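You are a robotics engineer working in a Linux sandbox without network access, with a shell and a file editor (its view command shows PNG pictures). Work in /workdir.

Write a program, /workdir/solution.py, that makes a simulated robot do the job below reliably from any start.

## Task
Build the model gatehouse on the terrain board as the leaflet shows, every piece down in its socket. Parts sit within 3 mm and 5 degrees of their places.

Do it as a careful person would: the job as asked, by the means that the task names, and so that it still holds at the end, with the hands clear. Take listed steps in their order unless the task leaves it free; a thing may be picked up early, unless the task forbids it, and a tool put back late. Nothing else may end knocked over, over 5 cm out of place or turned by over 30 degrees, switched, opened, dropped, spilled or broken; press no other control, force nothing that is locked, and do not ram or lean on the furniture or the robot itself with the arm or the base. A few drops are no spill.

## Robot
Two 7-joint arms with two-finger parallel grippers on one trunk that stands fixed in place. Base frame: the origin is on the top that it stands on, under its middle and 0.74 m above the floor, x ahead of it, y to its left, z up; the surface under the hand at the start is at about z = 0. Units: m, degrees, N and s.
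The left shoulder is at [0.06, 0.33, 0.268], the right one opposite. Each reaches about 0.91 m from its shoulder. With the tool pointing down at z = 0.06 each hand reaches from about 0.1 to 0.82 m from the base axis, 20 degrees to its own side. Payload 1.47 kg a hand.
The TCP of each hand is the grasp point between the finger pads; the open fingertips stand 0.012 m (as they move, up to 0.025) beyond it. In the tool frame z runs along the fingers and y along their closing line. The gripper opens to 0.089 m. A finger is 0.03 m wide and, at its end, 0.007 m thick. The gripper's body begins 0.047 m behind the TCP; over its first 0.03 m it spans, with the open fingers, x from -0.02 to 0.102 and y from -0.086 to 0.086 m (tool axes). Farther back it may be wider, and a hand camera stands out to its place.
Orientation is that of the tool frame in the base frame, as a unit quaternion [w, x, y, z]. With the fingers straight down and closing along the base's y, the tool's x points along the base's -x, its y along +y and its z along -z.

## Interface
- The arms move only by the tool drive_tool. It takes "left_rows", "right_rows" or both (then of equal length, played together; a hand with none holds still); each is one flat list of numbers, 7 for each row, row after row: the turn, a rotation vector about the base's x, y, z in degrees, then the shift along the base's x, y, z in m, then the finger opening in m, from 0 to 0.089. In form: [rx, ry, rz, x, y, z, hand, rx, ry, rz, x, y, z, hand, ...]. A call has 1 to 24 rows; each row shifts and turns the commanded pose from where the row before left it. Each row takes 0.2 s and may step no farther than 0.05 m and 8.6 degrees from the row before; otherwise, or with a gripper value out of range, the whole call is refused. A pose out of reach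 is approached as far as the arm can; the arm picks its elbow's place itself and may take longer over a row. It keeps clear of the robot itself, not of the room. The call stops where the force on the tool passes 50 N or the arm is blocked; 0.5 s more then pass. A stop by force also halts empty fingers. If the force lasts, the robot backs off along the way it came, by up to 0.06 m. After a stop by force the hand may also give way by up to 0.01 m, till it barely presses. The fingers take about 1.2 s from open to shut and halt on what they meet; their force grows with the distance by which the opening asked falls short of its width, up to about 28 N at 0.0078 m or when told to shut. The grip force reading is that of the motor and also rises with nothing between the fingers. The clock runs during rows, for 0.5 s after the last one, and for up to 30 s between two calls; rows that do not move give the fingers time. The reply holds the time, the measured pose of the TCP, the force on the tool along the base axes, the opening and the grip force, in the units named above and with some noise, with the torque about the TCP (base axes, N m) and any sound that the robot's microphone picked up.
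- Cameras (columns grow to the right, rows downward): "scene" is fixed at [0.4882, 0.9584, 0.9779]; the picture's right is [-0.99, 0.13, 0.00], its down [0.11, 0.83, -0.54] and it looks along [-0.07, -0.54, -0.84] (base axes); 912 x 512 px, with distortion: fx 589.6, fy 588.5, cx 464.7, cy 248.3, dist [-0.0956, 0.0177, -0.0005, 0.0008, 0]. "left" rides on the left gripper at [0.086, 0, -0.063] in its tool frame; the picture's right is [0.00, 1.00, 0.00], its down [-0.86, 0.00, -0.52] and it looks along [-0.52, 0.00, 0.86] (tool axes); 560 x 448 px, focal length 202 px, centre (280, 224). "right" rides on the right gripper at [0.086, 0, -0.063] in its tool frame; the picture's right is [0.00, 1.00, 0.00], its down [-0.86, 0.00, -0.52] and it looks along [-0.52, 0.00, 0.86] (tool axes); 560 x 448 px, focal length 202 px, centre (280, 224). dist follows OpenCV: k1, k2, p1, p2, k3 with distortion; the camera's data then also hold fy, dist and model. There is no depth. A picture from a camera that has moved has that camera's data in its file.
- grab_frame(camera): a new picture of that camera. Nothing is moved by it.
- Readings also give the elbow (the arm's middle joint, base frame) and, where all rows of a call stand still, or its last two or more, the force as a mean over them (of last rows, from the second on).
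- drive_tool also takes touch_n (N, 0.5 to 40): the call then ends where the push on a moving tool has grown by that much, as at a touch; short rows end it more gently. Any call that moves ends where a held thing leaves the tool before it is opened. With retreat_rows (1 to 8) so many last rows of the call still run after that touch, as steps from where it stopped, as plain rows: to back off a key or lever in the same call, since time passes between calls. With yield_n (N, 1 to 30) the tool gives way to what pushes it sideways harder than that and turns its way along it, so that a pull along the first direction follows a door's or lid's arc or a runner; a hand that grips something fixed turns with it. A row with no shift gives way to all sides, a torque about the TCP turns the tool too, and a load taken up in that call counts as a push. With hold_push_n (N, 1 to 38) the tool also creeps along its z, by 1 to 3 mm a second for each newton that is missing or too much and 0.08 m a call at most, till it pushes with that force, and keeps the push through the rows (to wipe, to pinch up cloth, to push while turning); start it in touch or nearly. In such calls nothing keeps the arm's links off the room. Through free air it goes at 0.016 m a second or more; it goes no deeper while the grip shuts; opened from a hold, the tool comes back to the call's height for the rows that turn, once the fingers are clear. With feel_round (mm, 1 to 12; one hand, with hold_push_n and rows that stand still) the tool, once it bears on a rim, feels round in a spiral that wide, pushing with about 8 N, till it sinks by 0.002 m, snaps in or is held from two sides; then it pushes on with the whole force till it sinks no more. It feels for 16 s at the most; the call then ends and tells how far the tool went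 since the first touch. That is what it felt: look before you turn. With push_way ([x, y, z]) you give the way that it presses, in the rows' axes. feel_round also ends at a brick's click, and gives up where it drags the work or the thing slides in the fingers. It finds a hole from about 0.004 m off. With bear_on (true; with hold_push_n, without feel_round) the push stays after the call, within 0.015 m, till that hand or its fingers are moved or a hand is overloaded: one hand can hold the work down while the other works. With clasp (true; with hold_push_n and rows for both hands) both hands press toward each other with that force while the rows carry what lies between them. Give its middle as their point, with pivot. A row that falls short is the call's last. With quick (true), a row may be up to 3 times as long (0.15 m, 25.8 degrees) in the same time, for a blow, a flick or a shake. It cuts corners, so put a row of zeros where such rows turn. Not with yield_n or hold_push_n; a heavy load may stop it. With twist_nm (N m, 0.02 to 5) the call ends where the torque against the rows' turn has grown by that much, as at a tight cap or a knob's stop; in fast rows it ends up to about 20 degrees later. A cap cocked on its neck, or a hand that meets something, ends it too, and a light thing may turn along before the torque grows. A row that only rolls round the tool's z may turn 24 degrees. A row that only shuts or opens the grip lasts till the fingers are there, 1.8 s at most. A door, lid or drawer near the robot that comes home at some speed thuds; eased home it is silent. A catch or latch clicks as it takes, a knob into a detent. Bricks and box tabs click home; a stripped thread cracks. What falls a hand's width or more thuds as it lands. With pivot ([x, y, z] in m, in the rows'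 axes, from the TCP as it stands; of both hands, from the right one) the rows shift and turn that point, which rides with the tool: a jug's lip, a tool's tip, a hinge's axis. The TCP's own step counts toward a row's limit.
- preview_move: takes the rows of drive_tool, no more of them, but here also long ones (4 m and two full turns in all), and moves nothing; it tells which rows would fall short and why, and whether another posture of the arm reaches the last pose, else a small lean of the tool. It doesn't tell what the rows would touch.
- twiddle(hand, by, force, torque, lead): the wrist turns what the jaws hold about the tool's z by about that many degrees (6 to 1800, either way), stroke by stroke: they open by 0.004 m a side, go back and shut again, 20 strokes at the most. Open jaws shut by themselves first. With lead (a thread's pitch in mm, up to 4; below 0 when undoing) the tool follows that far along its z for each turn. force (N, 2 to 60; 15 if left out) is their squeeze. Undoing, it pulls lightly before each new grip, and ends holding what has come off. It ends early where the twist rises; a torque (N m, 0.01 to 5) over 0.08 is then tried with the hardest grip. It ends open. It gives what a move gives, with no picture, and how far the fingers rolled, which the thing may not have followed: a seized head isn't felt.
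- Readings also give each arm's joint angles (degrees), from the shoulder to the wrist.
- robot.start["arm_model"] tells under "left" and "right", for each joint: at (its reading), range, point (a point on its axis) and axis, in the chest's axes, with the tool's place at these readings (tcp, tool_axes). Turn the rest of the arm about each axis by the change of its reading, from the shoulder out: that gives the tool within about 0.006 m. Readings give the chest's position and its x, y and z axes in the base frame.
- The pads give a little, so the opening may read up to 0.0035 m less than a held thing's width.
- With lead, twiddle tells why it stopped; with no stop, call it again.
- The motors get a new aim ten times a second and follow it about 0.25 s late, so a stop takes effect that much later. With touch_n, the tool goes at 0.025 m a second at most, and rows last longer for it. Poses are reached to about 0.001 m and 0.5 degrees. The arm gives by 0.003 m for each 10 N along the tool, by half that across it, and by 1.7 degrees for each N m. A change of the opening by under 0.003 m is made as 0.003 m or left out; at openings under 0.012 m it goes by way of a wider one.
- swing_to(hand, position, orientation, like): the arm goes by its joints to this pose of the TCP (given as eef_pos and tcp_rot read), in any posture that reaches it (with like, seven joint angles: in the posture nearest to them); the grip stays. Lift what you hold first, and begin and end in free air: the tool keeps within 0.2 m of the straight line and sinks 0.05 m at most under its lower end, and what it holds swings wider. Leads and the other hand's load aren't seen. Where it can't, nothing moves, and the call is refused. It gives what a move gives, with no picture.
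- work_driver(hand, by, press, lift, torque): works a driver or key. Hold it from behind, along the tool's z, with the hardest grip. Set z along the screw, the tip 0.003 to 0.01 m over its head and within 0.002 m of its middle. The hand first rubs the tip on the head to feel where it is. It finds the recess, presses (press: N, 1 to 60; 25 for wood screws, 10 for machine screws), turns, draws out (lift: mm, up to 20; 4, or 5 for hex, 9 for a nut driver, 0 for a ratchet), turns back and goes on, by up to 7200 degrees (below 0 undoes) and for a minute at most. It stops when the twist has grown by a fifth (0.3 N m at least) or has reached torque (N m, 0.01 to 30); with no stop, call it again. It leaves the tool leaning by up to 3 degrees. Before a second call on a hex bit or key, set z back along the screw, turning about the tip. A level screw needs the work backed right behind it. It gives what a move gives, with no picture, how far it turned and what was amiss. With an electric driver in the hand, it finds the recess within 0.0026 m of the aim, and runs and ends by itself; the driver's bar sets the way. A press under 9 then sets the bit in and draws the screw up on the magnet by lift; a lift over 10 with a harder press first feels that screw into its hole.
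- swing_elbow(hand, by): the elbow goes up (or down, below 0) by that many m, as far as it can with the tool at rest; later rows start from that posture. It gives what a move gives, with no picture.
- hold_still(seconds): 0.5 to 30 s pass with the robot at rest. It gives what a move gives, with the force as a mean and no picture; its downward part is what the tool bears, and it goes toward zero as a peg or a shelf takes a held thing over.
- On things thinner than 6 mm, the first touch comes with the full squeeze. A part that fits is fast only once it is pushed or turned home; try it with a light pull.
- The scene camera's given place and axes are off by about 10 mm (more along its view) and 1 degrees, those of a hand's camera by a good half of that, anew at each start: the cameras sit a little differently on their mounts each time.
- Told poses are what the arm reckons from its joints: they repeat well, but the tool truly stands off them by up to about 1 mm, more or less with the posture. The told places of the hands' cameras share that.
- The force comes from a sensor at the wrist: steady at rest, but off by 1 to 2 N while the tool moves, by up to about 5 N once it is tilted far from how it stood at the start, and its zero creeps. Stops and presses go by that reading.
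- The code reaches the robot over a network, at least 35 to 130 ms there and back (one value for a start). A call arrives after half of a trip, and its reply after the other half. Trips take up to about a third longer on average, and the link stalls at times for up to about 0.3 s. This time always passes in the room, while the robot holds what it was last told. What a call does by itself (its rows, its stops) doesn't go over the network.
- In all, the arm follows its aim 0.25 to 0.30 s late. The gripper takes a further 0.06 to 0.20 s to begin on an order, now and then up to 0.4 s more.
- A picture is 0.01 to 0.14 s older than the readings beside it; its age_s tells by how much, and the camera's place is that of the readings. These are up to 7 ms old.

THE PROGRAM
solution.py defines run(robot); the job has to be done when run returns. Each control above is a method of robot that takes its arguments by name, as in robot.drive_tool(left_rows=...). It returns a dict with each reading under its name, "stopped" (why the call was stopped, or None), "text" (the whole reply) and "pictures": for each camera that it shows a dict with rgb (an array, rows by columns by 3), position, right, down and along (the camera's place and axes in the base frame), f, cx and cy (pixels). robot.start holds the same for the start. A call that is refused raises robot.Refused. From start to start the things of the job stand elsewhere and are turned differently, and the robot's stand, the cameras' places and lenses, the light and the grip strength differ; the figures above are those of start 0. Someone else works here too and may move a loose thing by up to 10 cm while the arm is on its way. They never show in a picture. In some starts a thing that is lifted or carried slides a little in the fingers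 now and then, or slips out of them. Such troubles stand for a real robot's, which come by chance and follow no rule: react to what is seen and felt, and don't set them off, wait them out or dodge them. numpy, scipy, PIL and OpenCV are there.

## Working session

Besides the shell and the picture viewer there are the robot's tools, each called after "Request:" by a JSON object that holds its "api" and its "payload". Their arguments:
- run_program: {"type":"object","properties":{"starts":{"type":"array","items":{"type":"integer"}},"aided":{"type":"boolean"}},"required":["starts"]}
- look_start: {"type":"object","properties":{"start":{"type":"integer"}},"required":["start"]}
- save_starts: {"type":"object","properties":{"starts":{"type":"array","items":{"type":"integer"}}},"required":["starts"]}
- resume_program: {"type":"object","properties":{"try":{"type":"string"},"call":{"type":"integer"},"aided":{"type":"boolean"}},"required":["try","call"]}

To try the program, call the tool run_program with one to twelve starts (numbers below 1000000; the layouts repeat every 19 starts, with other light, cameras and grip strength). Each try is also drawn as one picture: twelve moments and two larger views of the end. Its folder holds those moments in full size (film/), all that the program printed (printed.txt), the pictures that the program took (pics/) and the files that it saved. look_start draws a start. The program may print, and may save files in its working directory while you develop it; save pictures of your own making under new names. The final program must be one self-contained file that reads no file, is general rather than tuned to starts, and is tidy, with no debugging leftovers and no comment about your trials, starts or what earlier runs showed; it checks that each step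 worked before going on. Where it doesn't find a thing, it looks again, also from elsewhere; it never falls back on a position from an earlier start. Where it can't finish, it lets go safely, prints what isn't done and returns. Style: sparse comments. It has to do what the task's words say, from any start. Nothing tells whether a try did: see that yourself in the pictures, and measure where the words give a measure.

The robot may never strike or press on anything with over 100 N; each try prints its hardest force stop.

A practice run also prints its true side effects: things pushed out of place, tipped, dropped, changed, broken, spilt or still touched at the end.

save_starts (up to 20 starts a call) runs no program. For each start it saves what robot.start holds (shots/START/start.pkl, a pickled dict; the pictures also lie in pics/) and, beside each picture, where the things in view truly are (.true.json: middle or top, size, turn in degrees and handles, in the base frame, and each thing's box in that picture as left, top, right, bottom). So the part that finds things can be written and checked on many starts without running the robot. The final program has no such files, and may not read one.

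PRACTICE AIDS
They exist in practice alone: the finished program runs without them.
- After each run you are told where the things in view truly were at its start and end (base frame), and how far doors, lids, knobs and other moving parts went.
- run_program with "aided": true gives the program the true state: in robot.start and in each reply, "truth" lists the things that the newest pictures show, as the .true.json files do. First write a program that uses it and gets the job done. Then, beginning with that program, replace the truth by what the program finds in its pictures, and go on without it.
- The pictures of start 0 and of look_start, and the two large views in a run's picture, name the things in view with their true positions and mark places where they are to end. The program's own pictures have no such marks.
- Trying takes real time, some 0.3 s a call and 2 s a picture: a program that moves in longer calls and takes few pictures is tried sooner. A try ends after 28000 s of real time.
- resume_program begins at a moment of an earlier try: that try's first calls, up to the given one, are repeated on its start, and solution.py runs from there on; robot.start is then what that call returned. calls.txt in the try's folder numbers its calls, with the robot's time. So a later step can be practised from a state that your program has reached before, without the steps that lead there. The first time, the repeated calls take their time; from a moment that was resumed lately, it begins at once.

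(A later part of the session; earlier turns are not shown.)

```bash
cd /workdir && cat src/d_vision.py src/e_motion.py
```

```text
# ---------------------------------------------------------------- seeing

TABLE_RGB = np.array([180.0, 150.0, 104.0])
DIRECTIONS = 8
KERNEL = np.ones((5, 5), np.uint8)
BALL = unit(np.array([p for p in itertools.product((-1.0, 0, 1), repeat=3) if any(p)]))


def tint(rgb):
    r, g, b = np.moveaxis(np.log(rgb + 6.0) - np.log(TABLE_RGB + 6), -1, 0)
    return np.stack([(r + g + b) / 3, r - g, g - b], -1)


def likeness_table():
    tints = tint(np.stack(np.meshgrid(*[np.arange(2, 256, 4)] * 3, indexing='ij'), -1).reshape(-1, 3))
    grain = 0.012 * np.exp(-tints[:, :1])
    miss = [(((tints - mean) / np.hypot(spread, grain)) ** 2).sum(1) for mean, spread in COLOURS.values()]
    return (1 / (1 + (np.array(miss) / 7) ** 3)).astype(np.float32)


LIKENESS = likeness_table()


def camera_pose(picture):
    axes = np.transpose([picture[k] for k in ('right', 'down', 'along')])
    return pose(picture['position'], Rotation.from_matrix(axes).as_matrix())


class Camera:
    def __init__(self):
        self.fix, self.slack = np.eye(4), 0.007
        self.wood = TABLE_RGB


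class View:
    """One picture of a hand's camera, free of colour cast, with the robot masked out."""

    def __init__(self, picture, camera, tool, own, robot):
        self.camera, self.told, self.tool = camera, camera_pose(picture), tool
        self.focal, self.centre = picture['f'], np.array([picture['cx'], picture['cy']]) - 0.5
        rgb = picture['rgb']
        self.depth = self.depth_of(robot, rgb.shape[:2])
        self.depth = np.where(np.isinf(self.depth_of(own.at(tool), rgb.shape[:2])), self.depth, self.finger_depth())
        self.depth[:3] = self.depth[-3:] = self.depth[:, :3] = self.depth[:, -3:] = 0
        self.free = np.isinf(self.depth)
        rgb = cv2.GaussianBlur(rgb.astype(np.float32), (0, 0), 0.6)
        pixels = rgb[self.free][::7]
        bright, red, yellow = tint(pixels).T
        wood = (bright > -0.7) & (np.abs(red) < 0.15) & (np.abs(yellow - 0.05) < 0.2)
        if wood.sum() > 2000:
            camera.wood = np.median(pixels[wood], 0)
        self.rgb = rgb * (TABLE_RGB / camera.wood).astype(np.float32)
        self.codes = (np.clip(self.rgb, 0, 255).astype(np.int32) >> 2) @ np.array([4096, 64, 1], np.int32)

    @property
    def T(self):
        return self.told @ self.camera.fix

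    def depth_of(self, robot, size):
        """How far each pixel sees before the robot may be in the way."""
        depth = np.full(size, np.inf, np.float32)
        hulls = [apply(F, np.sign(BALL) * half + BALL * pad * 1.1)
                 for F, half, pad in zip(inverse(self.T) @ robot.frames[0], robot.halves, robot.pads)]
        for points in sorted(hulls, key=lambda points: -points[:, 2].min()):
            if points[:, 2].max() > 0.01:
                uv = points[:, :2] / np.maximum(points[:, 2:], 0.01) * self.focal + self.centre
                cv2.fillConvexPoly(depth, cv2.convexHull(uv.round().astype(np.int32)), max(points[:, 2].min(), 0))
        return np.where(cv2.erode(np.isinf(depth).astype(np.uint8), KERNEL), np.inf, cv2.erode(depth, KERNEL))

    def finger_depth(self):
        """For each row, how far it is to the side of the fingers that faces the camera."""
        x, _, z = (inverse(self.tool) @ self.T)[:3]
        slopes = (np.arange(len(self.depth))[:, None] - self.centre[1]) / self.focal
        depth = (x[3] - 0.016) / np.maximum(-x[2] - slopes * x[1], 0.1)
        return (depth * (z[3] + depth * (z[2] + slopes * z[1]) > -0.038)).astype(np.float32)

    def project(self, points):
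        T = self.T
        seen = (points - T[:3, 3]) @ T[:3, :3]
        return np.where(seen[..., 2:] > 0.01, seen[..., :2] / np.maximum(seen[..., 2:], 0.01) * self.focal + self.centre, -9)

    def pixel(self, points):
        """Row and column of each point, and whether it lies in the picture and before the robot."""
        uv, T = np.clip(self.project(points) + 0.5, 0, np.subtract(self.free.shape[::-1], 1)).astype(np.int32), self.T
        pixel = uv[..., 1], uv[..., 0]
        return pixel, np.abs(points @ T[:3, 2] - T[:3, 3] @ T[:3, 2]) < self.depth[pixel]

    def shows(self, points, things=()):
        seen, eye = self.pixel(points)[1], self.T[:3, 3]
        rays = points - eye
        for thing in things:
            k = np.flatnonzero(seen & (length(np.cross(unit(rays), thing.middle - eye)) < thing.shape.radius))
            if len(k):
                hit = thing.shape.cast(apply(inverse(thing.T), eye), rays[k] @ thing.T[:3, :3])[0]
                seen[k] = hit > 1 - 0.5 * MM / length(rays[k])
        return seen

    def like(self, colour):
        return LIKENESS[list(COLOURS).index(colour)][self.codes]

    def normals(self, points, tangents):
        along = unit(self.project(points + tangents * 1e-4) - self.project(points))
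        return along[:, ::-1] * [-1, 1]

    @cached_property
    def edge_maps(self):
        """For each direction, how clear an edge across it runs near each pixel."""
        level = cv2.blur(self.rgb.mean(2), (5, 5)) + 25
        gx, gy = (cv2.Sobel(self.rgb, -1, *d) / (8 * level[..., None]) for d in ((1, 0), (0, 1)))
        a, b = (cv2.GaussianBlur(m.mean(2), (0, 0), 0.7) for m in (gx * gx - gy * gy, 2 * gx * gy))
        power = np.hypot(a, b) + 1e-9
        maps = []
        for angle in np.arange(DIRECTIONS) * 2 * np.pi / DIRECTIONS:
            aligned = np.maximum(a * np.cos(angle) + b * np.sin(angle), 0) / power
            clear = cv2.GaussianBlur((power / (power + 0.025 ** 2) * aligned ** 3).astype(np.float32), (0, 0), 0.8)
            maps.append((clear * 255).astype(np.uint8))
        return np.array(maps)

    @cached_property
    def clutter(self):
        """How unlike the bare table each pixel is, by its colour or by the edges round it."""
        edges = cv2.GaussianBlur(np.where(self.free, self.edge_maps.max(0), 0).astype(np.float32), (0, 0), 3) / 255
        return np.maximum(1 - self.like('wood'), np.clip(4 * edges - 0.4, 0, 1))

    def nearest_edges(self, uv, normals, reach):
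        """Offset along each normal to the clearest edge within reach pixels, and its contrast."""
        steps = np.arange(-reach - 1.5, reach + 1.6, 0.5)
        line = uv[:, None] + steps[:, None] * normals[:, None]
        profile = sum(cv2.remap(self.rgb, (line + side * normals[:, None, ::-1] * [-1, 1]).astype(np.float32), None,
                                cv2.INTER_CUBIC, borderMode=cv2.BORDER_REPLICATE) for side in (-1, 0, 1)) / 3
        slope = length(profile[:, 2:] - profile[:, :-2]) / (1.7 * (profile.mean((1, 2))[:, None] + 25))
        before, at, after, steps = slope[:, :-2], slope[:, 1:-1], slope[:, 2:], steps[2:-2]
        worth = np.sqrt(at) * ((at > before) & (at >= after)) * np.exp(-(steps / reach) ** 2)
        k = np.arange(len(uv)), worth.argmax(1)
        fraction = (before[k] - after[k]) / np.minimum(2 * (before[k] - 2 * at[k] + after[k]), -1e-9)
        return steps[k[1]] + 0.5 * np.clip(fraction, -1, 1), np.where(worth[k] > 0, at[k], 0)


def visible_edges(view, thing, others=(), limit=None):
    points, tangents = (a[:limit] for a in thing.shape.edges)
    points, tangents = apply(thing.T, points), tangents @ thing.T[:3, :3].T
    seen = view.shows(points, [thing, *others])
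    seen &= np.abs((unit(points - view.T[:3, 3]) * tangents).sum(1)) < 0.97
    return points[seen], tangents[seen]


def visible_faces(eye, thing):
    eye = apply(inverse(thing.T), eye)
    rays = thing.shape.inner - eye
    hit, k = thing.shape.cast(eye, rays)
    return apply(thing.T, eye + rays * np.minimum(hit, 1)[:, None]), thing.shape.colours[k]


def share_seen(view, thing, others):
    return view.shows(visible_faces(view.T[:3, 3], thing)[0], others).mean()


def best_views(views, point, things=(), count=4):
    """The nearest views that show the surroundings of a point."""
    probes = point + BALL * [0.025, 0.025, 0.005]
    views = sorted(views, key=lambda view: length(view.T[:3, 3] - point))
    return list(itertools.islice((view for view in views if view.shows(probes, things).mean() > 0.7), count))


def search(shape, starts, offsets, views, others=()):
    """Tries each start pose at each offset; gives the best pose of each start, the likeliest first."""
    found = []
    for T in starts:
        thing, score = Thing(shape, T), np.zeros(len(offsets))
        for view in views:
            points, tangents = visible_edges(view, thing, others, 450 if shape.radius > 0.1 else 200)
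            if len(points):
                normals = view.normals(points, tangents)
                way = np.round(np.arctan2(normals[:, 1], normals[:, 0]) / np.pi * DIRECTIONS).astype(int) % DIRECTIONS
                pixel, seen = view.pixel(points + offsets[:, None])
                score += np.where(seen, view.edge_maps[(way, *pixel)], 60).sum(1) / (255 * (len(points) + 3))
            points, colours = visible_faces(view.T[:3, 3], thing)
            pixel, seen = view.pixel(points + offsets[:, None])
            seen &= view.shows(points, others) if others else True
            score += 0.7 * np.where(seen, LIKENESS[colours, view.codes[pixel]], 0.3).mean(1)
        found.append((score.max() / len(views), pose(offsets[score.argmax()]) @ T))
    return sorted(found, key=lambda f: -f[0])


def spun(rest, point, span=2 * np.pi, step=10 * DEG):
    return pose(point, rot(2, np.arange(0, span - 1e-6, step))) @ rest


def patch(span, step):
    steps = np.arange(-span, span + 1e-6, step)
    return grid(steps, steps).reshape(-1, 3)


def cube(span, step):
    return (patch(span, step)[:, None] + np.outer(np.arange(-span, span + 1e-6, step), UP)).reshape(-1, 3)


def align(things, views, others, pivot, spread, reaches=(5, 3, 2, 1.5)):
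    """The motion that lays the things' edges on those in the views.

    spread is how far they may be off: degrees about and mm along the axes of the pivot."""
    spread = np.multiply(spread, [DEG] * 3 + [MM] * 3)
    edges = [[np.vstack(a) for a in zip(*(visible_edges(view, t, [o for o in (*things, *others) if o is not t])
                                          for t in things))] for view in views]
    total = np.zeros(6)
    for reach in reaches:
        motion, rows = pivot @ twist(total) @ inverse(pivot), [np.zeros((0, 8))]
        for view, (points, tangents) in zip(views, edges):
            if len(points):
                points = apply(motion, points)
                uv, normals = view.project(points), view.normals(points, tangents @ motion[:3, :3].T)
                offset, contrast = view.nearest_edges(uv, normals, reach)
                pull = np.stack([((view.project(points + axis * 1e-5) - uv) * normals).sum(1) * 1e5
                                 for axis in pivot[:3, :3].T], 1)
                rows.append(np.column_stack([np.cross(apply(inverse(pivot), points), pull), pull, offset,
                                             contrast ** 2 / (contrast ** 2 + 0.03 ** 2)]))
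        rows = np.vstack(rows)
        J, offset, trust, step = rows[:, :6] * spread, rows[:, 6], rows[:, 7], np.zeros(6)
        for tolerance in reach * np.array([1, 0.6, 0.4, 0.3, 0.3]):
            weight = trust / (1 + ((offset - J @ step) / tolerance) ** 2) ** 2 / tolerance ** 2 / 8
            step = np.linalg.solve((J.T * weight) @ J + np.eye(6), (J.T * weight) @ offset - total / (spread + 1e-12))
        total += step * spread
    return pivot @ twist(total) @ inverse(pivot)


def settle(thing, views, others, spread=(0, 0, 10, 8, 8, 0), reaches=(5, 3, 2, 1.5)):
    """The thing where the views show it, by default shifted and turned on its level."""
    return Thing(thing.shape, align([thing], views, others, pose(thing.middle), spread, reaches) @ thing.T)


def evidence(thing, views, others=()):
    """How well the views bear a thing out, from 0 to 1, by its edges and its colours."""
    edge, colour = [np.zeros(12)], [np.zeros(2)]
    for view in views:
        points, tangents = visible_edges(view, thing, others)
        if len(points):
            offset, contrast = view.nearest_edges(view.project(points), view.normals(points, tangents), 2)
            pixel = view.focal / length(thing.middle - view.T[:3, 3]) * MM
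            edge.append(contrast ** 2 / (contrast ** 2 + 0.02 ** 2) / (1 + (offset / np.hypot(0.7, 0.6 * pixel)) ** 4))
        points, colours = visible_faces(view.T[:3, 3], thing)
        colour.append(LIKENESS[colours, view.codes[view.pixel(points)[0]]][view.shows(points, others)])
    return np.hstack(edge).mean(), np.hstack(colour).mean()


def peaks(heat, spacing, floor, count):
    """Cells that top their surroundings, the highest first."""
    tops = np.argwhere((heat == ndimage.maximum_filter(heat, spacing)) & (heat > floor))
    return [tuple(cell) for cell in tops[np.argsort(-heat[tuple(tops.T)])][:count]]


def on_plane(views, cells, measure, things=(), reach=1.3):
    """Mean of a measure of each view over the cells, nearer views counting more, and the weight behind it."""
    total, weight = np.zeros(cells.shape[:-1]), np.zeros(cells.shape[:-1])
    for view in views:
        distance = length(cells - view.T[:3, 3])
        near = distance < reach
        pixel = view.pixel(cells[near])[0]
        share = view.shows(cells[near], things) * view.free[pixel] * (view.focal / distance[near] / 600) ** 2
        total[near] += share * measure(view)[pixel]
        weight[near] += share
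    return total / (weight + 1e-9), weight


# ---------------------------------------------------------------- moving

MARGIN = 0.016
LEVERS = np.array([0.6, 0.6, 0.4, 0.55, 0.3, 0.3, 0.13])
FOLDED = np.radians([[-20, 0, 115, 0, 85], [10, 0, 95, 0, 75]])


class Refusal(Trouble):
    """The robot would not make a move."""


class Dropped(Trouble):
    def __init__(self, piece):
        super().__init__(f'the {piece.shape.name} slipped out of the fingers')
        self.piece = piece


class Arms:
    """Moves the two arms, one at a time, and knows what they hold."""

    def __init__(self, robot):
        self.robot, self.state = robot, robot.start
        self.cameras = {hand: Camera() for hand in HANDS}
        self.asked = dict.fromkeys(HANDS, WIDE_OPEN)
        self.held = dict.fromkeys(HANDS)
        self.grasped = 0.0
        self.aimed = {hand: self.tool(hand) for hand in HANDS}
        self.trails = {hand: [self.joints(hand)] for hand in HANDS}
        self.random = np.random.default_rng(0)

    def tool(self, hand):
        return pose(self.state[hand + '_eef_pos'], Rotation.from_quat(np.roll(self.state[hand + '_tcp_rot'], -1)).as_matrix())

    def joints(self, hand):
        return np.radians(self.state[hand + '_joint angles']) * JOINT_SIGN[hand]

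    def opening(self, hand):
        return np.array(self.state[hand + '_grip_width'])

    def force(self, hand):
        return np.array(self.state[hand + '_contact_force'])

    def loaded_gripper(self, hand):
        solid = gripper(self.opening(hand))
        return solid + self.held[hand].bounds if self.held[hand] else solid

    def body(self, hand, q=None):
        frames = link_frames(hand, self.joints(hand) if q is None else q)
        return Solid.join([STANDS[hand], *link_solids(hand, frames), self.loaded_gripper(hand).at(frames[-1])])

    def view(self, hand, picture=None):
        picture = picture or self.robot.grab_frame(camera=hand)['pictures'][hand]
        camera, own = self.cameras[hand], PALM + fingers(self.opening(hand))
        robot = Solid.join([MAST, self.body(OTHER[hand]), STANDS[hand], *link_solids(hand, link_frames(hand, self.joints(hand))[:2])])
        return View(picture, camera, self.tool(hand), own.grown(camera.slack), robot)

    def call(self, control, **arguments):
        try:
            self.state = getattr(self.robot, control)(**arguments)
        except self.robot.Refused as refusal:
            raise Refusal(f'the robot refused a move ({refusal})') from None
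        stopped = self.state['stopped'] or ''
        for hand, held in self.held.items():
            if held and ('left the tool' in stopped or self.opening(hand) < 0.4 * self.grasped):
                self.held[hand] = None
                raise Dropped(Thing(held.shape, self.tool(hand) @ held.T))
        return stopped

    def pause(self):
        self.call('hold_still', seconds=0.5)

    def grip(self, hand, opening):
        self.asked[hand] = float(opening)
        self.call('drive_tool', **{hand + '_rows': [0.0] * 6 + [self.asked[hand]]})

    def feel_round(self, hand):
        self.call('drive_tool', **{hand + '_rows': [0.0] * 7}, hold_push_n=6, feel_round=3, push_way=[0, 0, -1])
        self.aimed[hand] = self.tool(hand)

    def lead(self, hand, goals, step, options):
        start = self.aimed[hand]
        if np.greater(apart(start, self.tool(hand)), (2 * MM, 1.5 * DEG)).any():
            start = self.tool(hand)
        rows = []
        for here, goal in zip((start, *goals), goals):
            turn, shift = np.degrees(turn_between(here, goal)), goal[:3, 3] - here[:3, 3]
            count = int(max(length(shift) / step, length(turn) / 5)) + 1
            rows += [[*map(float, turn / count), *map(float, shift / count), self.asked[hand]]] * count
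        for k in range(0, len(rows), 24):
            if stopped := self.call('drive_tool', **{hand + '_rows': sum(rows[k:k + 24], [])}, **options):
                break
        self.aimed[hand] = self.tool(hand) if stopped else between(goals[-1], self.tool(hand), 0.3)
        return stopped

    def drive(self, hand, *goals, step=0.02, **options):
        """Leads the tool straight from goal to goal and tells what stopped it, if anything."""
        stopped = self.lead(hand, goals, step, options)
        tool = self.tool(hand)
        if not stopped and apart(tool, goals[-1])[0] > 0.01:
            # The robot halts near its own shoulder, but gets by a little farther out.
            out = pose(4 * MM * outward(hand, tool))
            stopped = self.lead(hand, (out @ tool, out @ between(tool, goals[-1], 0.5), goals[-1]), step, options)
        return stopped

    def gaps(self, hand, q, world):
        frames = link_frames(hand, q)
        tool = self.loaded_gripper(hand).at(frames[-1])
        return np.minimum(arm_gap(hand, frames, tool, world) - 0.004, tool.gap(world))

    def route(self, hand, goal, world, allowed=np.isfinite):
        """Postures between which the joints can go straight to the goal, with the tool at allowed points."""
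        ends = np.array([self.joints(hand), goal])
        tools, end_gaps = link_frames(hand, ends)[-1], self.gaps(hand, ends, world)

        def clear(a, b):
            q = np.linspace(a, b, int(np.abs(b - a) @ LEVERS / 0.02) + 2)
            eased = end_gaps - MM + 0.05 * np.abs(q[:, None] - ends) @ LEVERS
            return allowed(link_frames(hand, q)[-1][:, :3, 3]).all() and all(
                (self.gaps(hand, q[k::4], world) >= np.minimum(eased[k::4].min(1), MARGIN)).all()
                for k in (2, 0, 1, 3) if k < len(q))

        if clear(*ends):
            return ends[1:]
        nodes = []
        for way in (UP, UP + outward(hand, tools) / 2):
            q = ends
            for height in (0.03, 0.06, 0.1, 0.16, 0.24):
                q, _ = follow(hand, q, pose(height * way) @ tools)
                nodes += list(q)
        nodes += [np.r_[a, folded, b] for a in ends[:, 0] for b in ends[:, 6] for folded in FOLDED]
        nodes += self.trails[hand][-12:]
        pairs, share = self.random.choice(nodes, (2, 90)), self.random.random((90, 1))
        nodes = np.vstack([nodes, pairs[0] * share + pairs[1] * (1 - share) + self.random.normal(0, 0.3, (90, 7))])
        nodes = np.vstack([ends, nodes[within_limits(nodes) & (self.gaps(hand, nodes, world) > MARGIN)]])
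        cost = length((nodes[:, None] - nodes) * LEVERS) + 0.05
        checked = set()
        for _ in range(600):
            before, path = dijkstra(cost, indices=1, return_predecessors=True)[1], [0]
            if before[0] < 0:
                break
            while path[-1] != 1:
                path.append(before[path[-1]])
            for i, j in zip(path, path[1:]):
                if (i, j) not in checked and not clear(nodes[i], nodes[j]):
                    cost[i, j] = cost[j, i] = 0
                    break
                checked.add((i, j))
            else:
                return nodes[path[1:]]
        raise Trouble('there is no clear way')

    def swing(self, hand, start, goal):
        tools = link_frames(hand, np.linspace(start, goal, 9))[-1]
        way = tools[:, :3, 3]
        bowed = length(way - np.linspace(way[0], way[-1], 9)).max() > 0.08 or way[:, 2].min() < way[[0, -1], 2].min() - 0.02
        stride = np.abs(goal - start).max()
        if not bowed and stride < 120 * DEG:
            with suppress(Refusal):
                stopped = self.call('swing_to', hand=hand, position=way[-1].tolist(),
                                    orientation=np.roll(Rotation.from_matrix(tools[-1, :3, :3]).as_quat(), 1).tolist(),
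                                    like=(np.degrees(goal) * JOINT_SIGN[hand]).tolist())
                self.aimed[hand] = between(tools[-1], self.tool(hand), 0.3)
                off = np.subtract(link_frames(hand, goal), link_frames(hand, self.joints(hand)))[:, :3, 3]
                if stopped or length(off).max() > 0.04:
                    raise Trouble('the arm did not get where it should')
                return
        if stride > 15 * DEG:
            self.swing(hand, start, (start + goal) / 2)
            self.swing(hand, (start + goal) / 2, goal)
        elif self.drive(hand, *tools[2::2]) or apart(self.tool(hand), tools[-1])[0] > 0.04:
            raise Trouble('the hand did not get where it should')

    def go(self, hand, route):
        for q in route:
            self.swing(hand, self.joints(hand), q)
            self.trails[hand].append(q)
```

```bash
cd /workdir && cat src/f_survey.py
```

```text
# ---------------------------------------------------------------- finding things

AIM = unit(np.array([-0.28, 0, 0.96]))
CELL = 0.01
TABLE = grid(np.arange(-0.8, 1.4, CELL), np.arange(-1.3, 1.3, CELL))
LEAFLET_HEIGHT, LOOSE_HEIGHT = 0.275, 0.09
DOUBTFUL, SURE, LIKELIER = 0.45, 0.58, 0.05


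def layer(height):
    """The table and all up to that height over it, with room left for the shoulders."""
    boxes = box(4, 4, -0.5, min(height, 0.15), None)
    if height > 0.15:
        boxes += pierced(box(4, 4, 0, height, None), [(0.34, 0.34, *SHOULDER[hand][:2]) for hand in HANDS])
    return Solid.boxes(*(np.array([b[k:k + 3] for b in boxes]) for k in (0, 3)))


def find_board(views):
    cells = TABLE + BOARD_TOP * MM * UP
    green = ndimage.uniform_filter(on_plane(views, cells, lambda view: view.like('green'), reach=2)[0], 23)
    for cell in peaks(green, 25, 0.08, 3):
        for view in best_views(views, cells[cell], count=3):
            T = search(BOARD, spun(np.eye(4), TABLE[cell], step=4 * DEG), patch(0.056, 0.007), [view])[0][1]
            board = settle(Thing(BOARD, T), [view], (), (0.7, 0.7, 4, 8, 8, 8))
            if min(evidence(board, [view])) > 0.45:
                return Thing(BOARD, raised(level(board.T), -board.T[2, 3]))


def find_leaflet(views, board):
    """It stands somewhere behind the board and faces it."""
    starts = [board.T @ pose((x, 0.36, 0), rot(2, yaw * DEG)) @ LEAFLET_LEAN
              for x in (-0.15, 0, 0.15) for yaw in range(-30, 31, 3)]
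    points = apply(board.T @ pose((0, 0.36, 0)) @ LEAFLET_LEAN, LEAFLET.inner * [1.4, 1, 1])
    views = sorted(views, key=lambda view: -view.shows(points).mean())[:4]
    T = search(LEAFLET, starts, patch(0.09, 0.009), views)[0][1]
    leaflet = settle(Thing(LEAFLET, T), views, (), (0, 0, 4, 10, 10, 0), (8, 5, 3, 2))
    return leaflet if evidence(leaflet, views)[1] > 0.45 else None


def find_top(views, things):
    """The table's top: the rectangle that holds the most wood, as a pose and its half sides."""
    wood, weight = on_plane(views, TABLE, lambda view: view.like('wood'), things, reach=1.5)
    worth = np.where(weight > 0, np.where(wood > 0.7, 1, -0.6), -0.05)
    steps = np.arange(-1.5, 1.5, CELL)
    middle, best = TABLE[worth > 0].mean(0), (-np.inf,)
    for T in pose(middle, rot(2, np.arange(90) * DEG)):
        cells = (apply(T, grid(steps, steps)) - TABLE[0, 0]) / CELL
        turned = ndimage.map_coordinates(worth, (cells[..., 0], cells[..., 1]), order=0, cval=-1)
        spans = [(len(steps) // 2 - 30, len(steps) // 2 + 30)] * 2
        for axis in (0, 1) * 2:
            run = np.r_[0, np.moveaxis(turned, axis, 0)[:, slice(*spans[1 - axis])].sum(1).cumsum()]
            end = np.argmax(run - np.minimum.accumulate(run))
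            spans[axis] = np.argmin(run[:end + 1]), end
        if run[end] - run[spans[1][0]] > best[0]:
            ends = steps[0] + (np.array(spans) - 0.5) * CELL
            best = run[end] - run[spans[1][0]], T @ pose((*ends.mean(1), 0)), np.ptp(ends, axis=1) / 2
    return best[1:]


def sighting(view, board):
    """The view, some points of the board and the pixels at which they show."""
    if view.shows(apply(board.T, BOARD.inner)).mean() < 0.5 or length(view.T[:3, 3] - board.middle) > 0.55:
        return None
    starts = [board.T]
    if view.camera.slack > MM:
        starts = [raised(board.T, z * MM) @ pose(R=rot(2, a * DEG)) for a in (-3, 0, 3) for z in (-14, -7, 0, 7, 14)]
        starts = [T for _, T in search(BOARD, starts, patch(0.04, 0.004), [view])[:3]]
    fits = [settle(Thing(BOARD, T), [view], (), (2, 2, 3, 10, 10, 10), (8, 5, 3, 2, 1.5, 1.5)) for T in starts]
    seen = max(fits, key=lambda fit: evidence(fit, [view])[0])
    if evidence(seen, [view])[0] > 0.68:
        points = visible_edges(view, seen, limit=150)[0]
        return view, apply(inverse(seen.T), points), view.project(points)


def calibrate(sightings, board):
    """Finds how each hand camera sits on its mount, and the board with it."""
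    cameras = list(dict.fromkeys(view.camera for view, *_ in sightings))
    spread = np.r_[np.array([0.1, 0.1, 5, 20, 20, 1]), np.tile([1, 1, 1, 8, 8, 8], len(cameras))]
    spread *= np.tile([DEG] * 3 + [MM] * 3, len(cameras) + 1)

    def misfit(x):
        T, *fixes = map(twist, (x * spread).reshape(-1, 6))
        for camera, fix in zip(cameras, fixes):
            camera.fix = fix
        return np.hstack([x] + [(view.project(apply(board.T @ T, p)) - uv).ravel() / 2 for view, p, uv in sightings])

    x = least_squares(misfit, np.zeros(len(spread)), loss='soft_l1').x
    misfit(x)
    for camera in cameras:
        camera.slack = MM
    return Thing(BOARD, board.T @ twist((x * spread)[:6]))


def merit(thing, views, others):
    edge, colour = evidence(thing, views, others)
    return edge * np.sqrt(colour)


def heat_map(views, ground, cells, measure, heights, things):
    heat = np.zeros(cells.shape)
    heat[cells] = on_plane(views, ground[cells] + np.outer(heights, UP)[:, None], measure, things, reach=0.6)[0].mean(0)
    return heat


def guesses(shape, rests, views, ground, cells, things, count):
    """Where on these cells of the ground a thing of this shape may rest, each with its merit."""
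    height = 2 * min(apply(rest, shape.middle)[2] for rest in rests)
    heat = heat_map(views, ground, cells, lambda view: view.clutter * LIKENESS[shape.body_colours].max(0)[view.codes],
                    np.multiply([0.2, 0.5, 0.8], height), things)
    offsets = patch(max(0.024, 0.5 * shape.size[:2].max()), 0.003)
    for cell in peaks(ndimage.gaussian_filter(heat, shape.size[:2].min() / CELL / 4), 5, 0.12, count):
        near = best_views(views, ground[cell] + height / 2 * UP, things, 3)
        for rest in rests if near else ():
            starts = spun(rest, ground[cell], 2 * np.pi / (len(shape.turns) if abs(rest[2, 2]) > 0.99 else 1))
            for _, T in search(shape, starts, offsets, near)[:2]:
                fit = settle(Thing(shape, T), near, things)
                yield merit(fit, near, things), fit


def tumbled(guess, views, things):
    """Poses near a guess, at any height and slant, each with its merit."""
    shape, middle, random = guess.shape, pose(guess.shape.middle), np.random.default_rng(0)
    starts = pose(guess.middle, Rotation.random(2000 // len(shape.turns), random).as_matrix()) @ inverse(middle)
    found = search(shape, starts, cube(0.016, 0.008), views)
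    for keep, angle, step in ((40, 7 * DEG, 0.004), (15, 3 * DEG, 0.002)):
        wobbles = middle @ pose(R=Rotation.from_rotvec(random.normal(0, angle, (12, 3))).as_matrix()) @ inverse(middle)
        found = search(shape, np.vstack([T @ wobbles for _, T in found[:keep]]), cube(2 * step, step), views)
    for _, T in search(shape, [guess.T], cube(0.012, 0.002), views) + found[:30:3]:
        fit = settle(settle(Thing(shape, T), views, things, (8, 8, 8, 5, 5, 5)), views, things, (4, 4, 4, 3, 3, 3))
        worth = merit(fit, views, things)
        yield worth, fit
        if flat := laid_down(fit):
            flat = settle(flat, views, things)
            yield max(merit(flat, views, things), worth * (fit.middle[2] < flat.middle[2])) + LIKELIER, flat


def right_way_round(thing, views, things):
    """Turned over in its place, a thing can look much alike; gives the pose that fits best."""
    shape, middle = thing.shape, pose(thing.shape.middle)
    starts = thing.T @ middle @ pose(R=[np.eye(3), *(rot(axis, np.pi) for axis in range(3))]) @ inverse(middle)
    fits = [settle(Thing(shape, T), views, things) for _, T in search(shape, starts, patch(0.015, 0.0015), views)]
    return max([thing, *(fit for fit in fits if can_rest(fit, things))], key=lambda fit: merit(fit, views, things))


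def laid_down(thing):
    """The thing flat on the table or on the board, if it nearly lies so."""
    shape, pivot = thing.shape, pose(thing.middle)
    up = max((thing.T[:3, :3] @ (rest @ turn)[2, :3] for rest in shape.rests for turn in shape.turns), key=lambda up: up[2])
    T = pivot @ pose(R=Rotation.align_vectors([UP], [up])[0].as_matrix()) @ inverse(pivot) @ thing.T
    sink = min(apply(T, shape.corners)[:, 2].min() - [0, BOARD_TOP * MM], key=abs)
    if up[2] > np.cos(6 * DEG) and abs(sink) < 3.5 * MM:
        return Thing(shape, raised(T, -sink))


def clearance(thing, others):
    near = [other.shape.solid.at(other.T) for other in others if thing.bounds.gap(other.bounds) < 0.01]
    return thing.shape.solid.at(thing.T).gap(Solid.join(near))[0] if near else 0.01


def overlaps(thing, others):
    return clearance(thing, others) < -4 * MM


def can_rest(thing, others):
    """Whether it touches the table or another thing without reaching into them."""
    return abs(min(apply(thing.T, thing.shape.corners)[:, 2].min(), clearance(thing, others))) < 3.5 * MM


def beside(things, distance):
    """The cells of the table that lie within a distance of the things."""
    near = np.zeros(TABLE.shape[:2], bool)
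    for thing in things:
        near |= outside(apply(inverse(thing.T), TABLE + thing.middle[2] * UP) - thing.shape.middle, thing.shape.size / 2) < distance
    return near


def sort_out(wanted, views, cells, things):
    """The upright things of the wanted shapes that the views show."""
    wanted, found = list(wanted), []
    for floor in (0.55, 0.45, 0.4):
        options = [guess for shape in dict.fromkeys(wanted) for guess in guesses(
            shape, shape.rests[:1], views, TABLE, cells & ~beside(found, 0.008), things + found, 3 + 2 * wanted.count(shape))]
        for worth, thing in sorted(options, key=lambda guess: -guess[0]):
            if worth > floor and thing.shape in wanted and not overlaps(thing, things + found):
                wanted.remove(thing.shape)
                found.append(thing)
    return found


class Table:
    """What is known of the table, and the looks that find it out."""

    def __init__(self, arms):
        self.arms, self.active, self.rests = arms, None, {}
        self.views = [arms.view(hand, arms.robot.start['pictures'].get(hand)) for hand in HANDS]
        self.board = self.leaflet = self.top = self.half_sides = None
        self.loose, self.lost, self.placed, self.walls, self.unknown, self.bad_tools = [], [], {}, [], [], []
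        self.unseen_height = 0

    def things(self, but=()):
        return [t for t in (self.board, self.leaflet, *self.placed.values(), *self.loose) if t and t not in but]

    def room(self, but=(), unseen_height=None):
        """All but the arms. What has not just been seen may stand anywhere, up to some height."""
        solids = [layer(self.unseen_height if unseen_height is None else unseen_height), MAST, *self.walls, *self.unknown]
        solids += [thing.bounds for thing in self.things(but)]
        return Solid.join(solids + [LEAFLET_STAND.at(self.leaflet.T)] if self.leaflet else solids)

    def hides(self, point, eyes, but=(), skip=0.008):
        """For each eye, whether a thing stands between it and the point."""
        ways = unit(eyes - point)[:, None] * np.arange(skip, 0.14, 0.008)[:, None]
        return Solid(pose(point + ways), 0.0).gap(Solid.join([thing.bounds for thing in self.things(but)]), 0.002) < 0

    def other_arm(self, hand):
        """The other arm once it has made way, with the berth that the robot gives it."""
        other = OTHER[hand]
        body = self.arms.body(other, self.rests.get(other) if self.active == other else None)
        return body.grown(np.where(body.frames[0, :, 2, 3] > 0.24, OTHER_BERTH, OWN_BERTH))

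    def world(self, hand):
        return self.room() + self.other_arm(hand)

    def find_walls(self, doubt):
        """Shuts off all that lies beyond the top, except at the front where one would sit."""
        self.top, self.half_sides = find_top(self.views, [self.leaflet] if self.leaflet else [])
        self.walls = []
        for k in range(4):
            side = self.top @ pose(R=rot(2, k * np.pi / 2))
            shoulders = apply(inverse(side), np.array(list(SHOULDER.values())))[:, 0].max() + 0.148
            if not self.board or side[:3, 0] @ self.board.T[:3, 1] > -0.7:
                beyond = pose((max(self.half_sides[k % 2] - doubt, shoulders) + 0.5, 0, 0))
                self.walls.append(Solid((side @ beyond)[None], (0.5, 3, 2)))

    def choose_rests(self):
        """For each arm a posture in which it is out of the other one's way."""
        turns = np.tile(rot(2, np.arange(-165, 166, 15) * DEG), (2, 1, 1))
        offsets = np.repeat([[0.3, 0, 0.17], [0.3, 0, 0.3]], len(turns) // 2, 0)
        for hand in HANDS:
            tools = pose(SHOULDER[hand] + (turns @ offsets[..., None])[..., 0], turns @ rot(2, np.pi) @ TOOL_DOWN)
            q, spots = np.array([min(postures(hand, T), key=strain) for T in tools]), tools[:, :3, 3] * [1, 1, 0]
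            world = self.room() + STANDS[OTHER[hand]]
            away = np.minimum(length(spots - self.board.middle), length(spots - SHOULDER[OTHER[hand]] * [1, 1, 0]) - 0.25)
            worth = np.minimum(away, 0.55) - 0.06 * np.abs(q[:, 0]) + 40 * self.arms.gaps(hand, q, world)
            for self.rests[hand] in q[np.argsort(-worth)]:
                with suppress(Trouble):
                    self.arms.route(hand, self.rests[hand], world)
                    break

    def inset(self, points):
        """How far within the top's edge the points lie."""
        return -outside(apply(inverse(self.top), points)[..., :2], self.half_sides)

    def route(self, hand, q):
        """A clear way to a posture. What the hand holds stays over the table if it can."""
        arms, world = self.arms, self.world(hand)
        if arms.held[hand]:
            ends = self.inset(link_frames(hand, np.array([arms.joints(hand), q]))[-1][:, :3, 3])
            with suppress(Trouble):
                return arms.route(hand, q, world, lambda points: self.inset(points) > min(*ends, 0.13) - 0.01)
        return arms.route(hand, q, world)

    def make_way(self):
        hand = self.active
        if hand in self.rests:
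            self.arms.go(hand, self.route(hand, self.rests[hand]))
        self.active = None

    def go(self, hand, q):
        if self.active != hand:
            self.make_way()
            self.active = hand
        self.arms.go(hand, self.route(hand, q))

    def look(self, point, distance, hands=HANDS, earlier=()):
        """A view of the point, from another side than the earlier views; None if no hand gets there."""
        yaws, tilts = (a.ravel() for a in np.meshgrid(np.arange(0, 360, 30) * DEG, np.arange(-30, 61, 15) * DEG))
        R = rot(2, yaws) @ rot(1, tilts) @ TOOL_DOWN
        tools = pose(point - R @ (CAMERA + AIM * distance), R)
        cost = 2 * np.arccos(-R[:, 2] @ AIM) ** 2 + 0.5 * tilts ** 2
        if self.placed:
            cost += 1.5 * self.hides(point, point - R @ AIM, skip=0.045)
        for view in earlier:
            cost += 2 * np.exp(-(length(R @ AIM - unit(point - view.T[:3, 3])) / 0.3) ** 2)
            cost += 0.7 * np.maximum(R[:, :, 1] @ view.T[:3, 0], 0) ** 2
        sight = Solid.rod(CAMERA + AIM * 0.04, CAMERA + AIM * max(distance - 0.14, 0.05), 0.015).at(tools)
        options = []
        for hand in hands:
            world = self.world(hand)
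            clear = (gripper(self.arms.opening(hand)).at(tools).gap(world) > MARGIN) & (sight.gap(world + STANDS[hand]) > 0)
            found = [np.zeros((0, 8))]
            for k in np.flatnonzero(clear):
                q = postures(hand, tools[k])
                total = cost[k] + strain(q) + 0.5 * length((q - self.arms.joints(hand)) * LEVERS) + 0.7 * (hand != self.active)
                found.append(np.column_stack([total, q])[np.argsort(total)[:6:2]])
            found = np.vstack(found)
            options += [(row[0], hand, row[1:]) for row in found[self.arms.gaps(hand, found[:, 1:], world) > MARGIN]]
        for _, hand, q in sorted(options, key=lambda option: option[0])[:12:3]:
            try:
                self.go(hand, q)
            except Trouble:
                continue
            return self.picture(hand)

    def picture(self, hand):
        self.arms.pause()
        return self.arms.view(hand)

    def look_round(self, hand):
        arms = self.arms
        arms.drive(hand, raised(arms.tool(hand), max(0.37 - arms.tool(hand)[2, 3], 0.01)), step=0.03)
        q = arms.joints(hand)
        for turn in np.array([120, 0, -120]) * np.copysign(DEG, q[6]):
            try:
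                arms.go(hand, self.route(hand, np.r_[q[:6], turn]))
                self.views.append(self.picture(hand))
            except Trouble:
                continue

    def take_bearings(self):
        for hand in HANDS:
            self.look_round(hand)
        self.unseen_height = LEAFLET_HEIGHT
        spots = list(grid(np.arange(0.3, 0.7, 0.3), np.arange(-0.6, 0.7, 0.3)).reshape(-1, 3))
        while True:
            self.board = self.board or find_board(self.views)
            self.leaflet = self.board and find_leaflet(self.views, self.board)
            self.find_walls(0.015)
            if self.leaflet or not spots:
                break
            self.views += filter(None, [self.look(spots.pop(), 0.45)])
        if not self.leaflet:
            raise Trouble('the board and its leaflet were not found')
        self.unseen_height = LOOSE_HEIGHT
        self.choose_rests()

    def sight_board(self, hand):
        sightings, earlier = [], []
        for distance in (0.26, 0.22, 0.26, 0.22, 0.3, 0.3):
            view = len(sightings) < 4 and self.look(self.board.middle, distance, [hand], earlier)
            if view:
                earlier.append(view)
                sightings += filter(None, [sighting(view, self.board)])
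        self.views += earlier
        return sightings

    def cover(self, wanted, hands, views):
        """Adds views until the wanted cells are seen twice from near by."""
        cells, wanted, new = TABLE + 0.025 * UP, wanted.copy(), list(views)
        times = np.zeros(wanted.shape)
        while True:
            for view in new:
                near = length(cells - view.T[:3, 3]) < 0.43
                times[near] += view.shows(cells[near], [self.leaflet, *self.placed.values()])
            lack = wanted * np.maximum(2 - times, 0)
            urge = ndimage.gaussian_filter(lack, 7) * ndimage.binary_opening(lack, np.ones((3, 3)))
            if not urge.any():
                return views
            point = TABLE[np.unravel_index(urge.argmax(), urge.shape)]
            wanted &= length(TABLE - point) > 0.06
            new = list(filter(None, [self.look(point, 0.28, hands, best_views(views, point, count=2))]))
            views += new

    def open_top(self, inset):
        """The cells of the table's top on which something loose can stand."""
        cells = self.inset(TABLE) > inset
        fixed = Solid.join([MAST, *STANDS.values(), self.board.bounds, self.leaflet.bounds, LEAFLET_STAND.at(self.leaflet.T)])
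        cells[cells] = Solid(pose(TABLE[cells] + 0.02 * UP)[:, None], 0.0).gap(fixed, inset + MM) > inset
        return cells

    def survey(self):
        self.take_bearings()
        sightings, self.active = [], HANDS[1]
        for hand in HANDS:
            sightings += self.sight_board(hand)
            self.board = calibrate(sightings, self.board)
            self.find_walls(0.005)
            own = length(TABLE - SHOULDER[hand]) <= length(TABLE - SHOULDER[OTHER[hand]])
            self.cover(own & self.open_top(0.025) & (length(TABLE - self.board.middle) < 0.48), [hand], self.views)
        self.board = calibrate(list(filter(None, (sighting(view, self.board) for view in self.views))), self.board)
        self.leaflet = find_leaflet(self.views, self.board) or self.leaflet
        self.find_walls(0.005)
        self.take_stock()
        self.views.clear()

    def take_stock(self):
        cells = self.open_top(0.015) & (length(TABLE - self.board.middle) < 0.6)
        missing = [step.shape for step in STEPS if step.shape is not PORTCULLIS] + [BLOCK]
        for _ in range(3):
            found = sort_out(missing, self.views, cells & ~beside(self.loose, 0.008), self.things())
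            self.loose += found
            for thing in found:
                if self.confirm(thing):
                    missing.remove(thing.shape)
                else:
                    self.loose.remove(thing)
            self.note_unknown()
            if not missing:
                break
            for solid in sorted(self.unknown, key=lambda solid: length(solid.frames[0, 0, :3, 3] - self.board.middle))[:3]:
                point = solid.frames[0, 0, :3, 3]
                self.views += filter(None, [self.look(point, 0.22, earlier=best_views(self.views, point, count=2))])
        for block in [thing for thing in self.loose if thing.shape is BLOCK]:
            self.loose.append(Thing(PORTCULLIS, block.T @ IN_BLOCK))
        self.note_unknown()

    def confirm(self, thing):
        """Looks closer at a thing unless the views leave no doubt."""
        others = self.things([thing])
        near = best_views(self.views, thing.middle, others, 3)
        if len(near) > 1 and length(near[1].T[:3, 3] - thing.middle) < 0.45 and merit(thing, near, others) > 0.53:
            return True
        view = self.look(thing.middle, 0.2, earlier=near[:1])
        self.views += filter(None, [view])
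        return not view or self.sees(thing, view)

    def note_unknown(self):
        """Marks what else stands on the table."""
        cells = self.open_top(0.05) & ~beside(self.loose, 0.02)
        heat = heat_map(self.views, TABLE, cells, lambda view: view.clutter, [0.005, 0.02], self.things())
        labels, count = ndimage.label(ndimage.binary_opening(heat > 0.7, np.ones((3, 3))))
        self.unknown = []
        for k in range(count):
            middle, sides, angle = cv2.minAreaRect(TABLE[labels == k + 1][:, :2].astype(np.float32))
            self.unknown.append(Solid(pose((*middle, 0.025), rot(2, angle * DEG))[None], np.r_[np.add(sides, 0.02), 0.05] / 2))

    def sees(self, thing, view, floor=0.45):
        """Whether the view shows the thing about where it was; if so, its place is brought up to date."""
        others, pivot = self.things([thing]), pose(thing.middle)
        starts = pivot @ pose(R=rot(2, np.arange(-8, 9, 4) * DEG)) @ inverse(pivot) @ thing.T
        fits = [settle(Thing(thing.shape, T), [view], others)
                for T in (thing.T, search(thing.shape, starts, patch(0.009, 0.0015), [view])[0][1])]
        worth = [merit(fit, [view], others) for fit in fits]
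        best = int(worth[1] > worth[0] + 0.04)
        if worth[best] > floor:
            thing.T = fits[best].T
        return worth[best] > floor

    def lose(self, thing):
        self.loose.remove(thing)
        self.lost.append(thing)

    def recheck(self, view, but=()):
        """The loose things that should show in the view and do not; they count as lost."""
        near = [thing for thing in self.loose if thing not in but and length(thing.middle - view.T[:3, 3]) < 0.3
                and share_seen(view, thing, self.things([thing])) > 0.8]
        gone = [thing for thing in near if not self.sees(thing, view, 0.3)]
        for thing in gone:
            self.lose(thing)
        return gone

    def check_round(self, piece, view):
        """Makes sure that the piece and its neighbours are still where they were."""
        gone = self.recheck(view, [piece])
        if not self.sees(piece, view, 0.4):
            self.lose(piece)
            gone.append(piece)
        if gone:
            raise Trouble(f'the {gone[-1].shape.name} is not where it was')

    def see_model(self, view, point, others=()):
        """Brings the model's place up to date and gives what remains of its offset in this view."""
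        model, pivot = [self.board, *self.placed.values()], pose(point)
        motion = align(model, [view], [*self.loose, *others], pivot, (0.4, 0.4, 2, 4, 4, 1.5), (8, 5, 3, 2, 1.5))
        seen = motion @ pivot
        flat = raised(level(seen), point[2] - seen[2, 3]) @ inverse(pivot)
        moved = evidence(Thing(BOARD, motion @ self.board.T), [view], [*self.things([self.board]), *others])[0] < 0.38
        if moved:
            flat = (find_board([view]) or self.board).T @ inverse(self.board.T)
        for thing in model:
            thing.T = flat @ thing.T
        if moved:
            raise Trouble('the board is not where it was')
        return motion @ inverse(flat)

    def tied(self, view, point):
        """The view, shifted so that it shows the model exactly at its known place."""
        view.told = inverse(self.see_model(view, point)) @ view.told
        return view

    def ground(self):
        return TABLE + beside([self.board], 0)[..., None] * BOARD_TOP * MM * UP

    def study(self, guess, views):
        """Looks at a guess from near by; gives the thing as it really lies, if it is there, and its merit."""
        shape, looks, near = guess.shape, [], []
        for _ in range(5):
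            if len(near) < 3 and (view := self.look(guess.middle, 0.21, earlier=looks)):
                looks.append(view)
                self.recheck(view)
                near += [view] * int(share_seen(view, guess, self.things()) > 0.5)
        things = self.things()
        near += best_views(views, guess.middle, things, 3 - len(near))
        views += looks
        if len(near) < 2:
            return 0, None
        cells = length(TABLE - guess.middle * [1, 1, 0]) < 0.05
        options = [(worth + LIKELIER, thing) for worth, thing in guesses(shape, shape.rests, near, self.ground(), cells, things, 1)
                   if can_rest(thing, things)]
        if max((worth for worth, _ in options), default=0) < 0.78:
            options += [(worth, thing) for worth, thing in tumbled(guess, near, things) if can_rest(thing, things)]
        worth, thing = max(options, key=lambda option: option[0], default=(0, None))
        return worth, thing and right_way_round(thing, near, things)

    def seek(self, lost, hints=()):
        """Looks for a thing in widening circles round its last place, however it lies."""
        shape, distance, ground = lost.shape, length(TABLE - lost.middle * [1, 1, 0]), self.ground()
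        top = (self.open_top(0) | beside([self.board], 0.01)) & ~beside(self.placed.values(), -0.005)
        views, hints, best = [], [lost, *(Thing(shape, T) for T in hints)], (DOUBTFUL, None)
        for radius in (0.05, 0.14, 0.25, 0.45, 0.8):
            known = len(views)
            for view in self.cover(top & (distance < radius) & ~beside(self.loose, -0.005), HANDS, views)[known:]:
                self.recheck(view)
            things = self.things([self.board])
            cells = top & (distance < radius + 0.12) & ~beside(self.loose, -0.005)
            options = [option for option in guesses(shape, shape.rests, views, ground, cells, things, 6)
                       if not overlaps(option[1], things)]
            for hint in hints:
                if near := best_views(views, hint.middle, things, 3):
                    options += [option for option in tumbled(hint, near, things) if can_rest(option[1], self.things())]
            for _ in range(2):
                worth, guess = max(options, key=lambda option: option[0], default=(0, None))
                if worth < 0.25:
                    break
                best = max(best, self.study(guess, views), key=lambda option: option[0])
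                if best[0] > SURE:
                    return self.regain(best[1])
                options = [option for option in options if length(option[1].middle - guess.middle) > 0.03]
                hints = [hint for hint in hints if length(hint.middle - guess.middle) > 0.03]
                top &= length(TABLE - guess.middle * [1, 1, 0]) > 0.02
        if not best[1]:
            raise Trouble(f'a {shape.name} was not found')
        return self.regain(best[1])

    def regain(self, thing):
        self.unknown = [solid for solid in self.unknown if solid.gap(Solid(pose([thing.middle]), 0.0)) > 0]
        self.loose.append(thing)
        return thing
```

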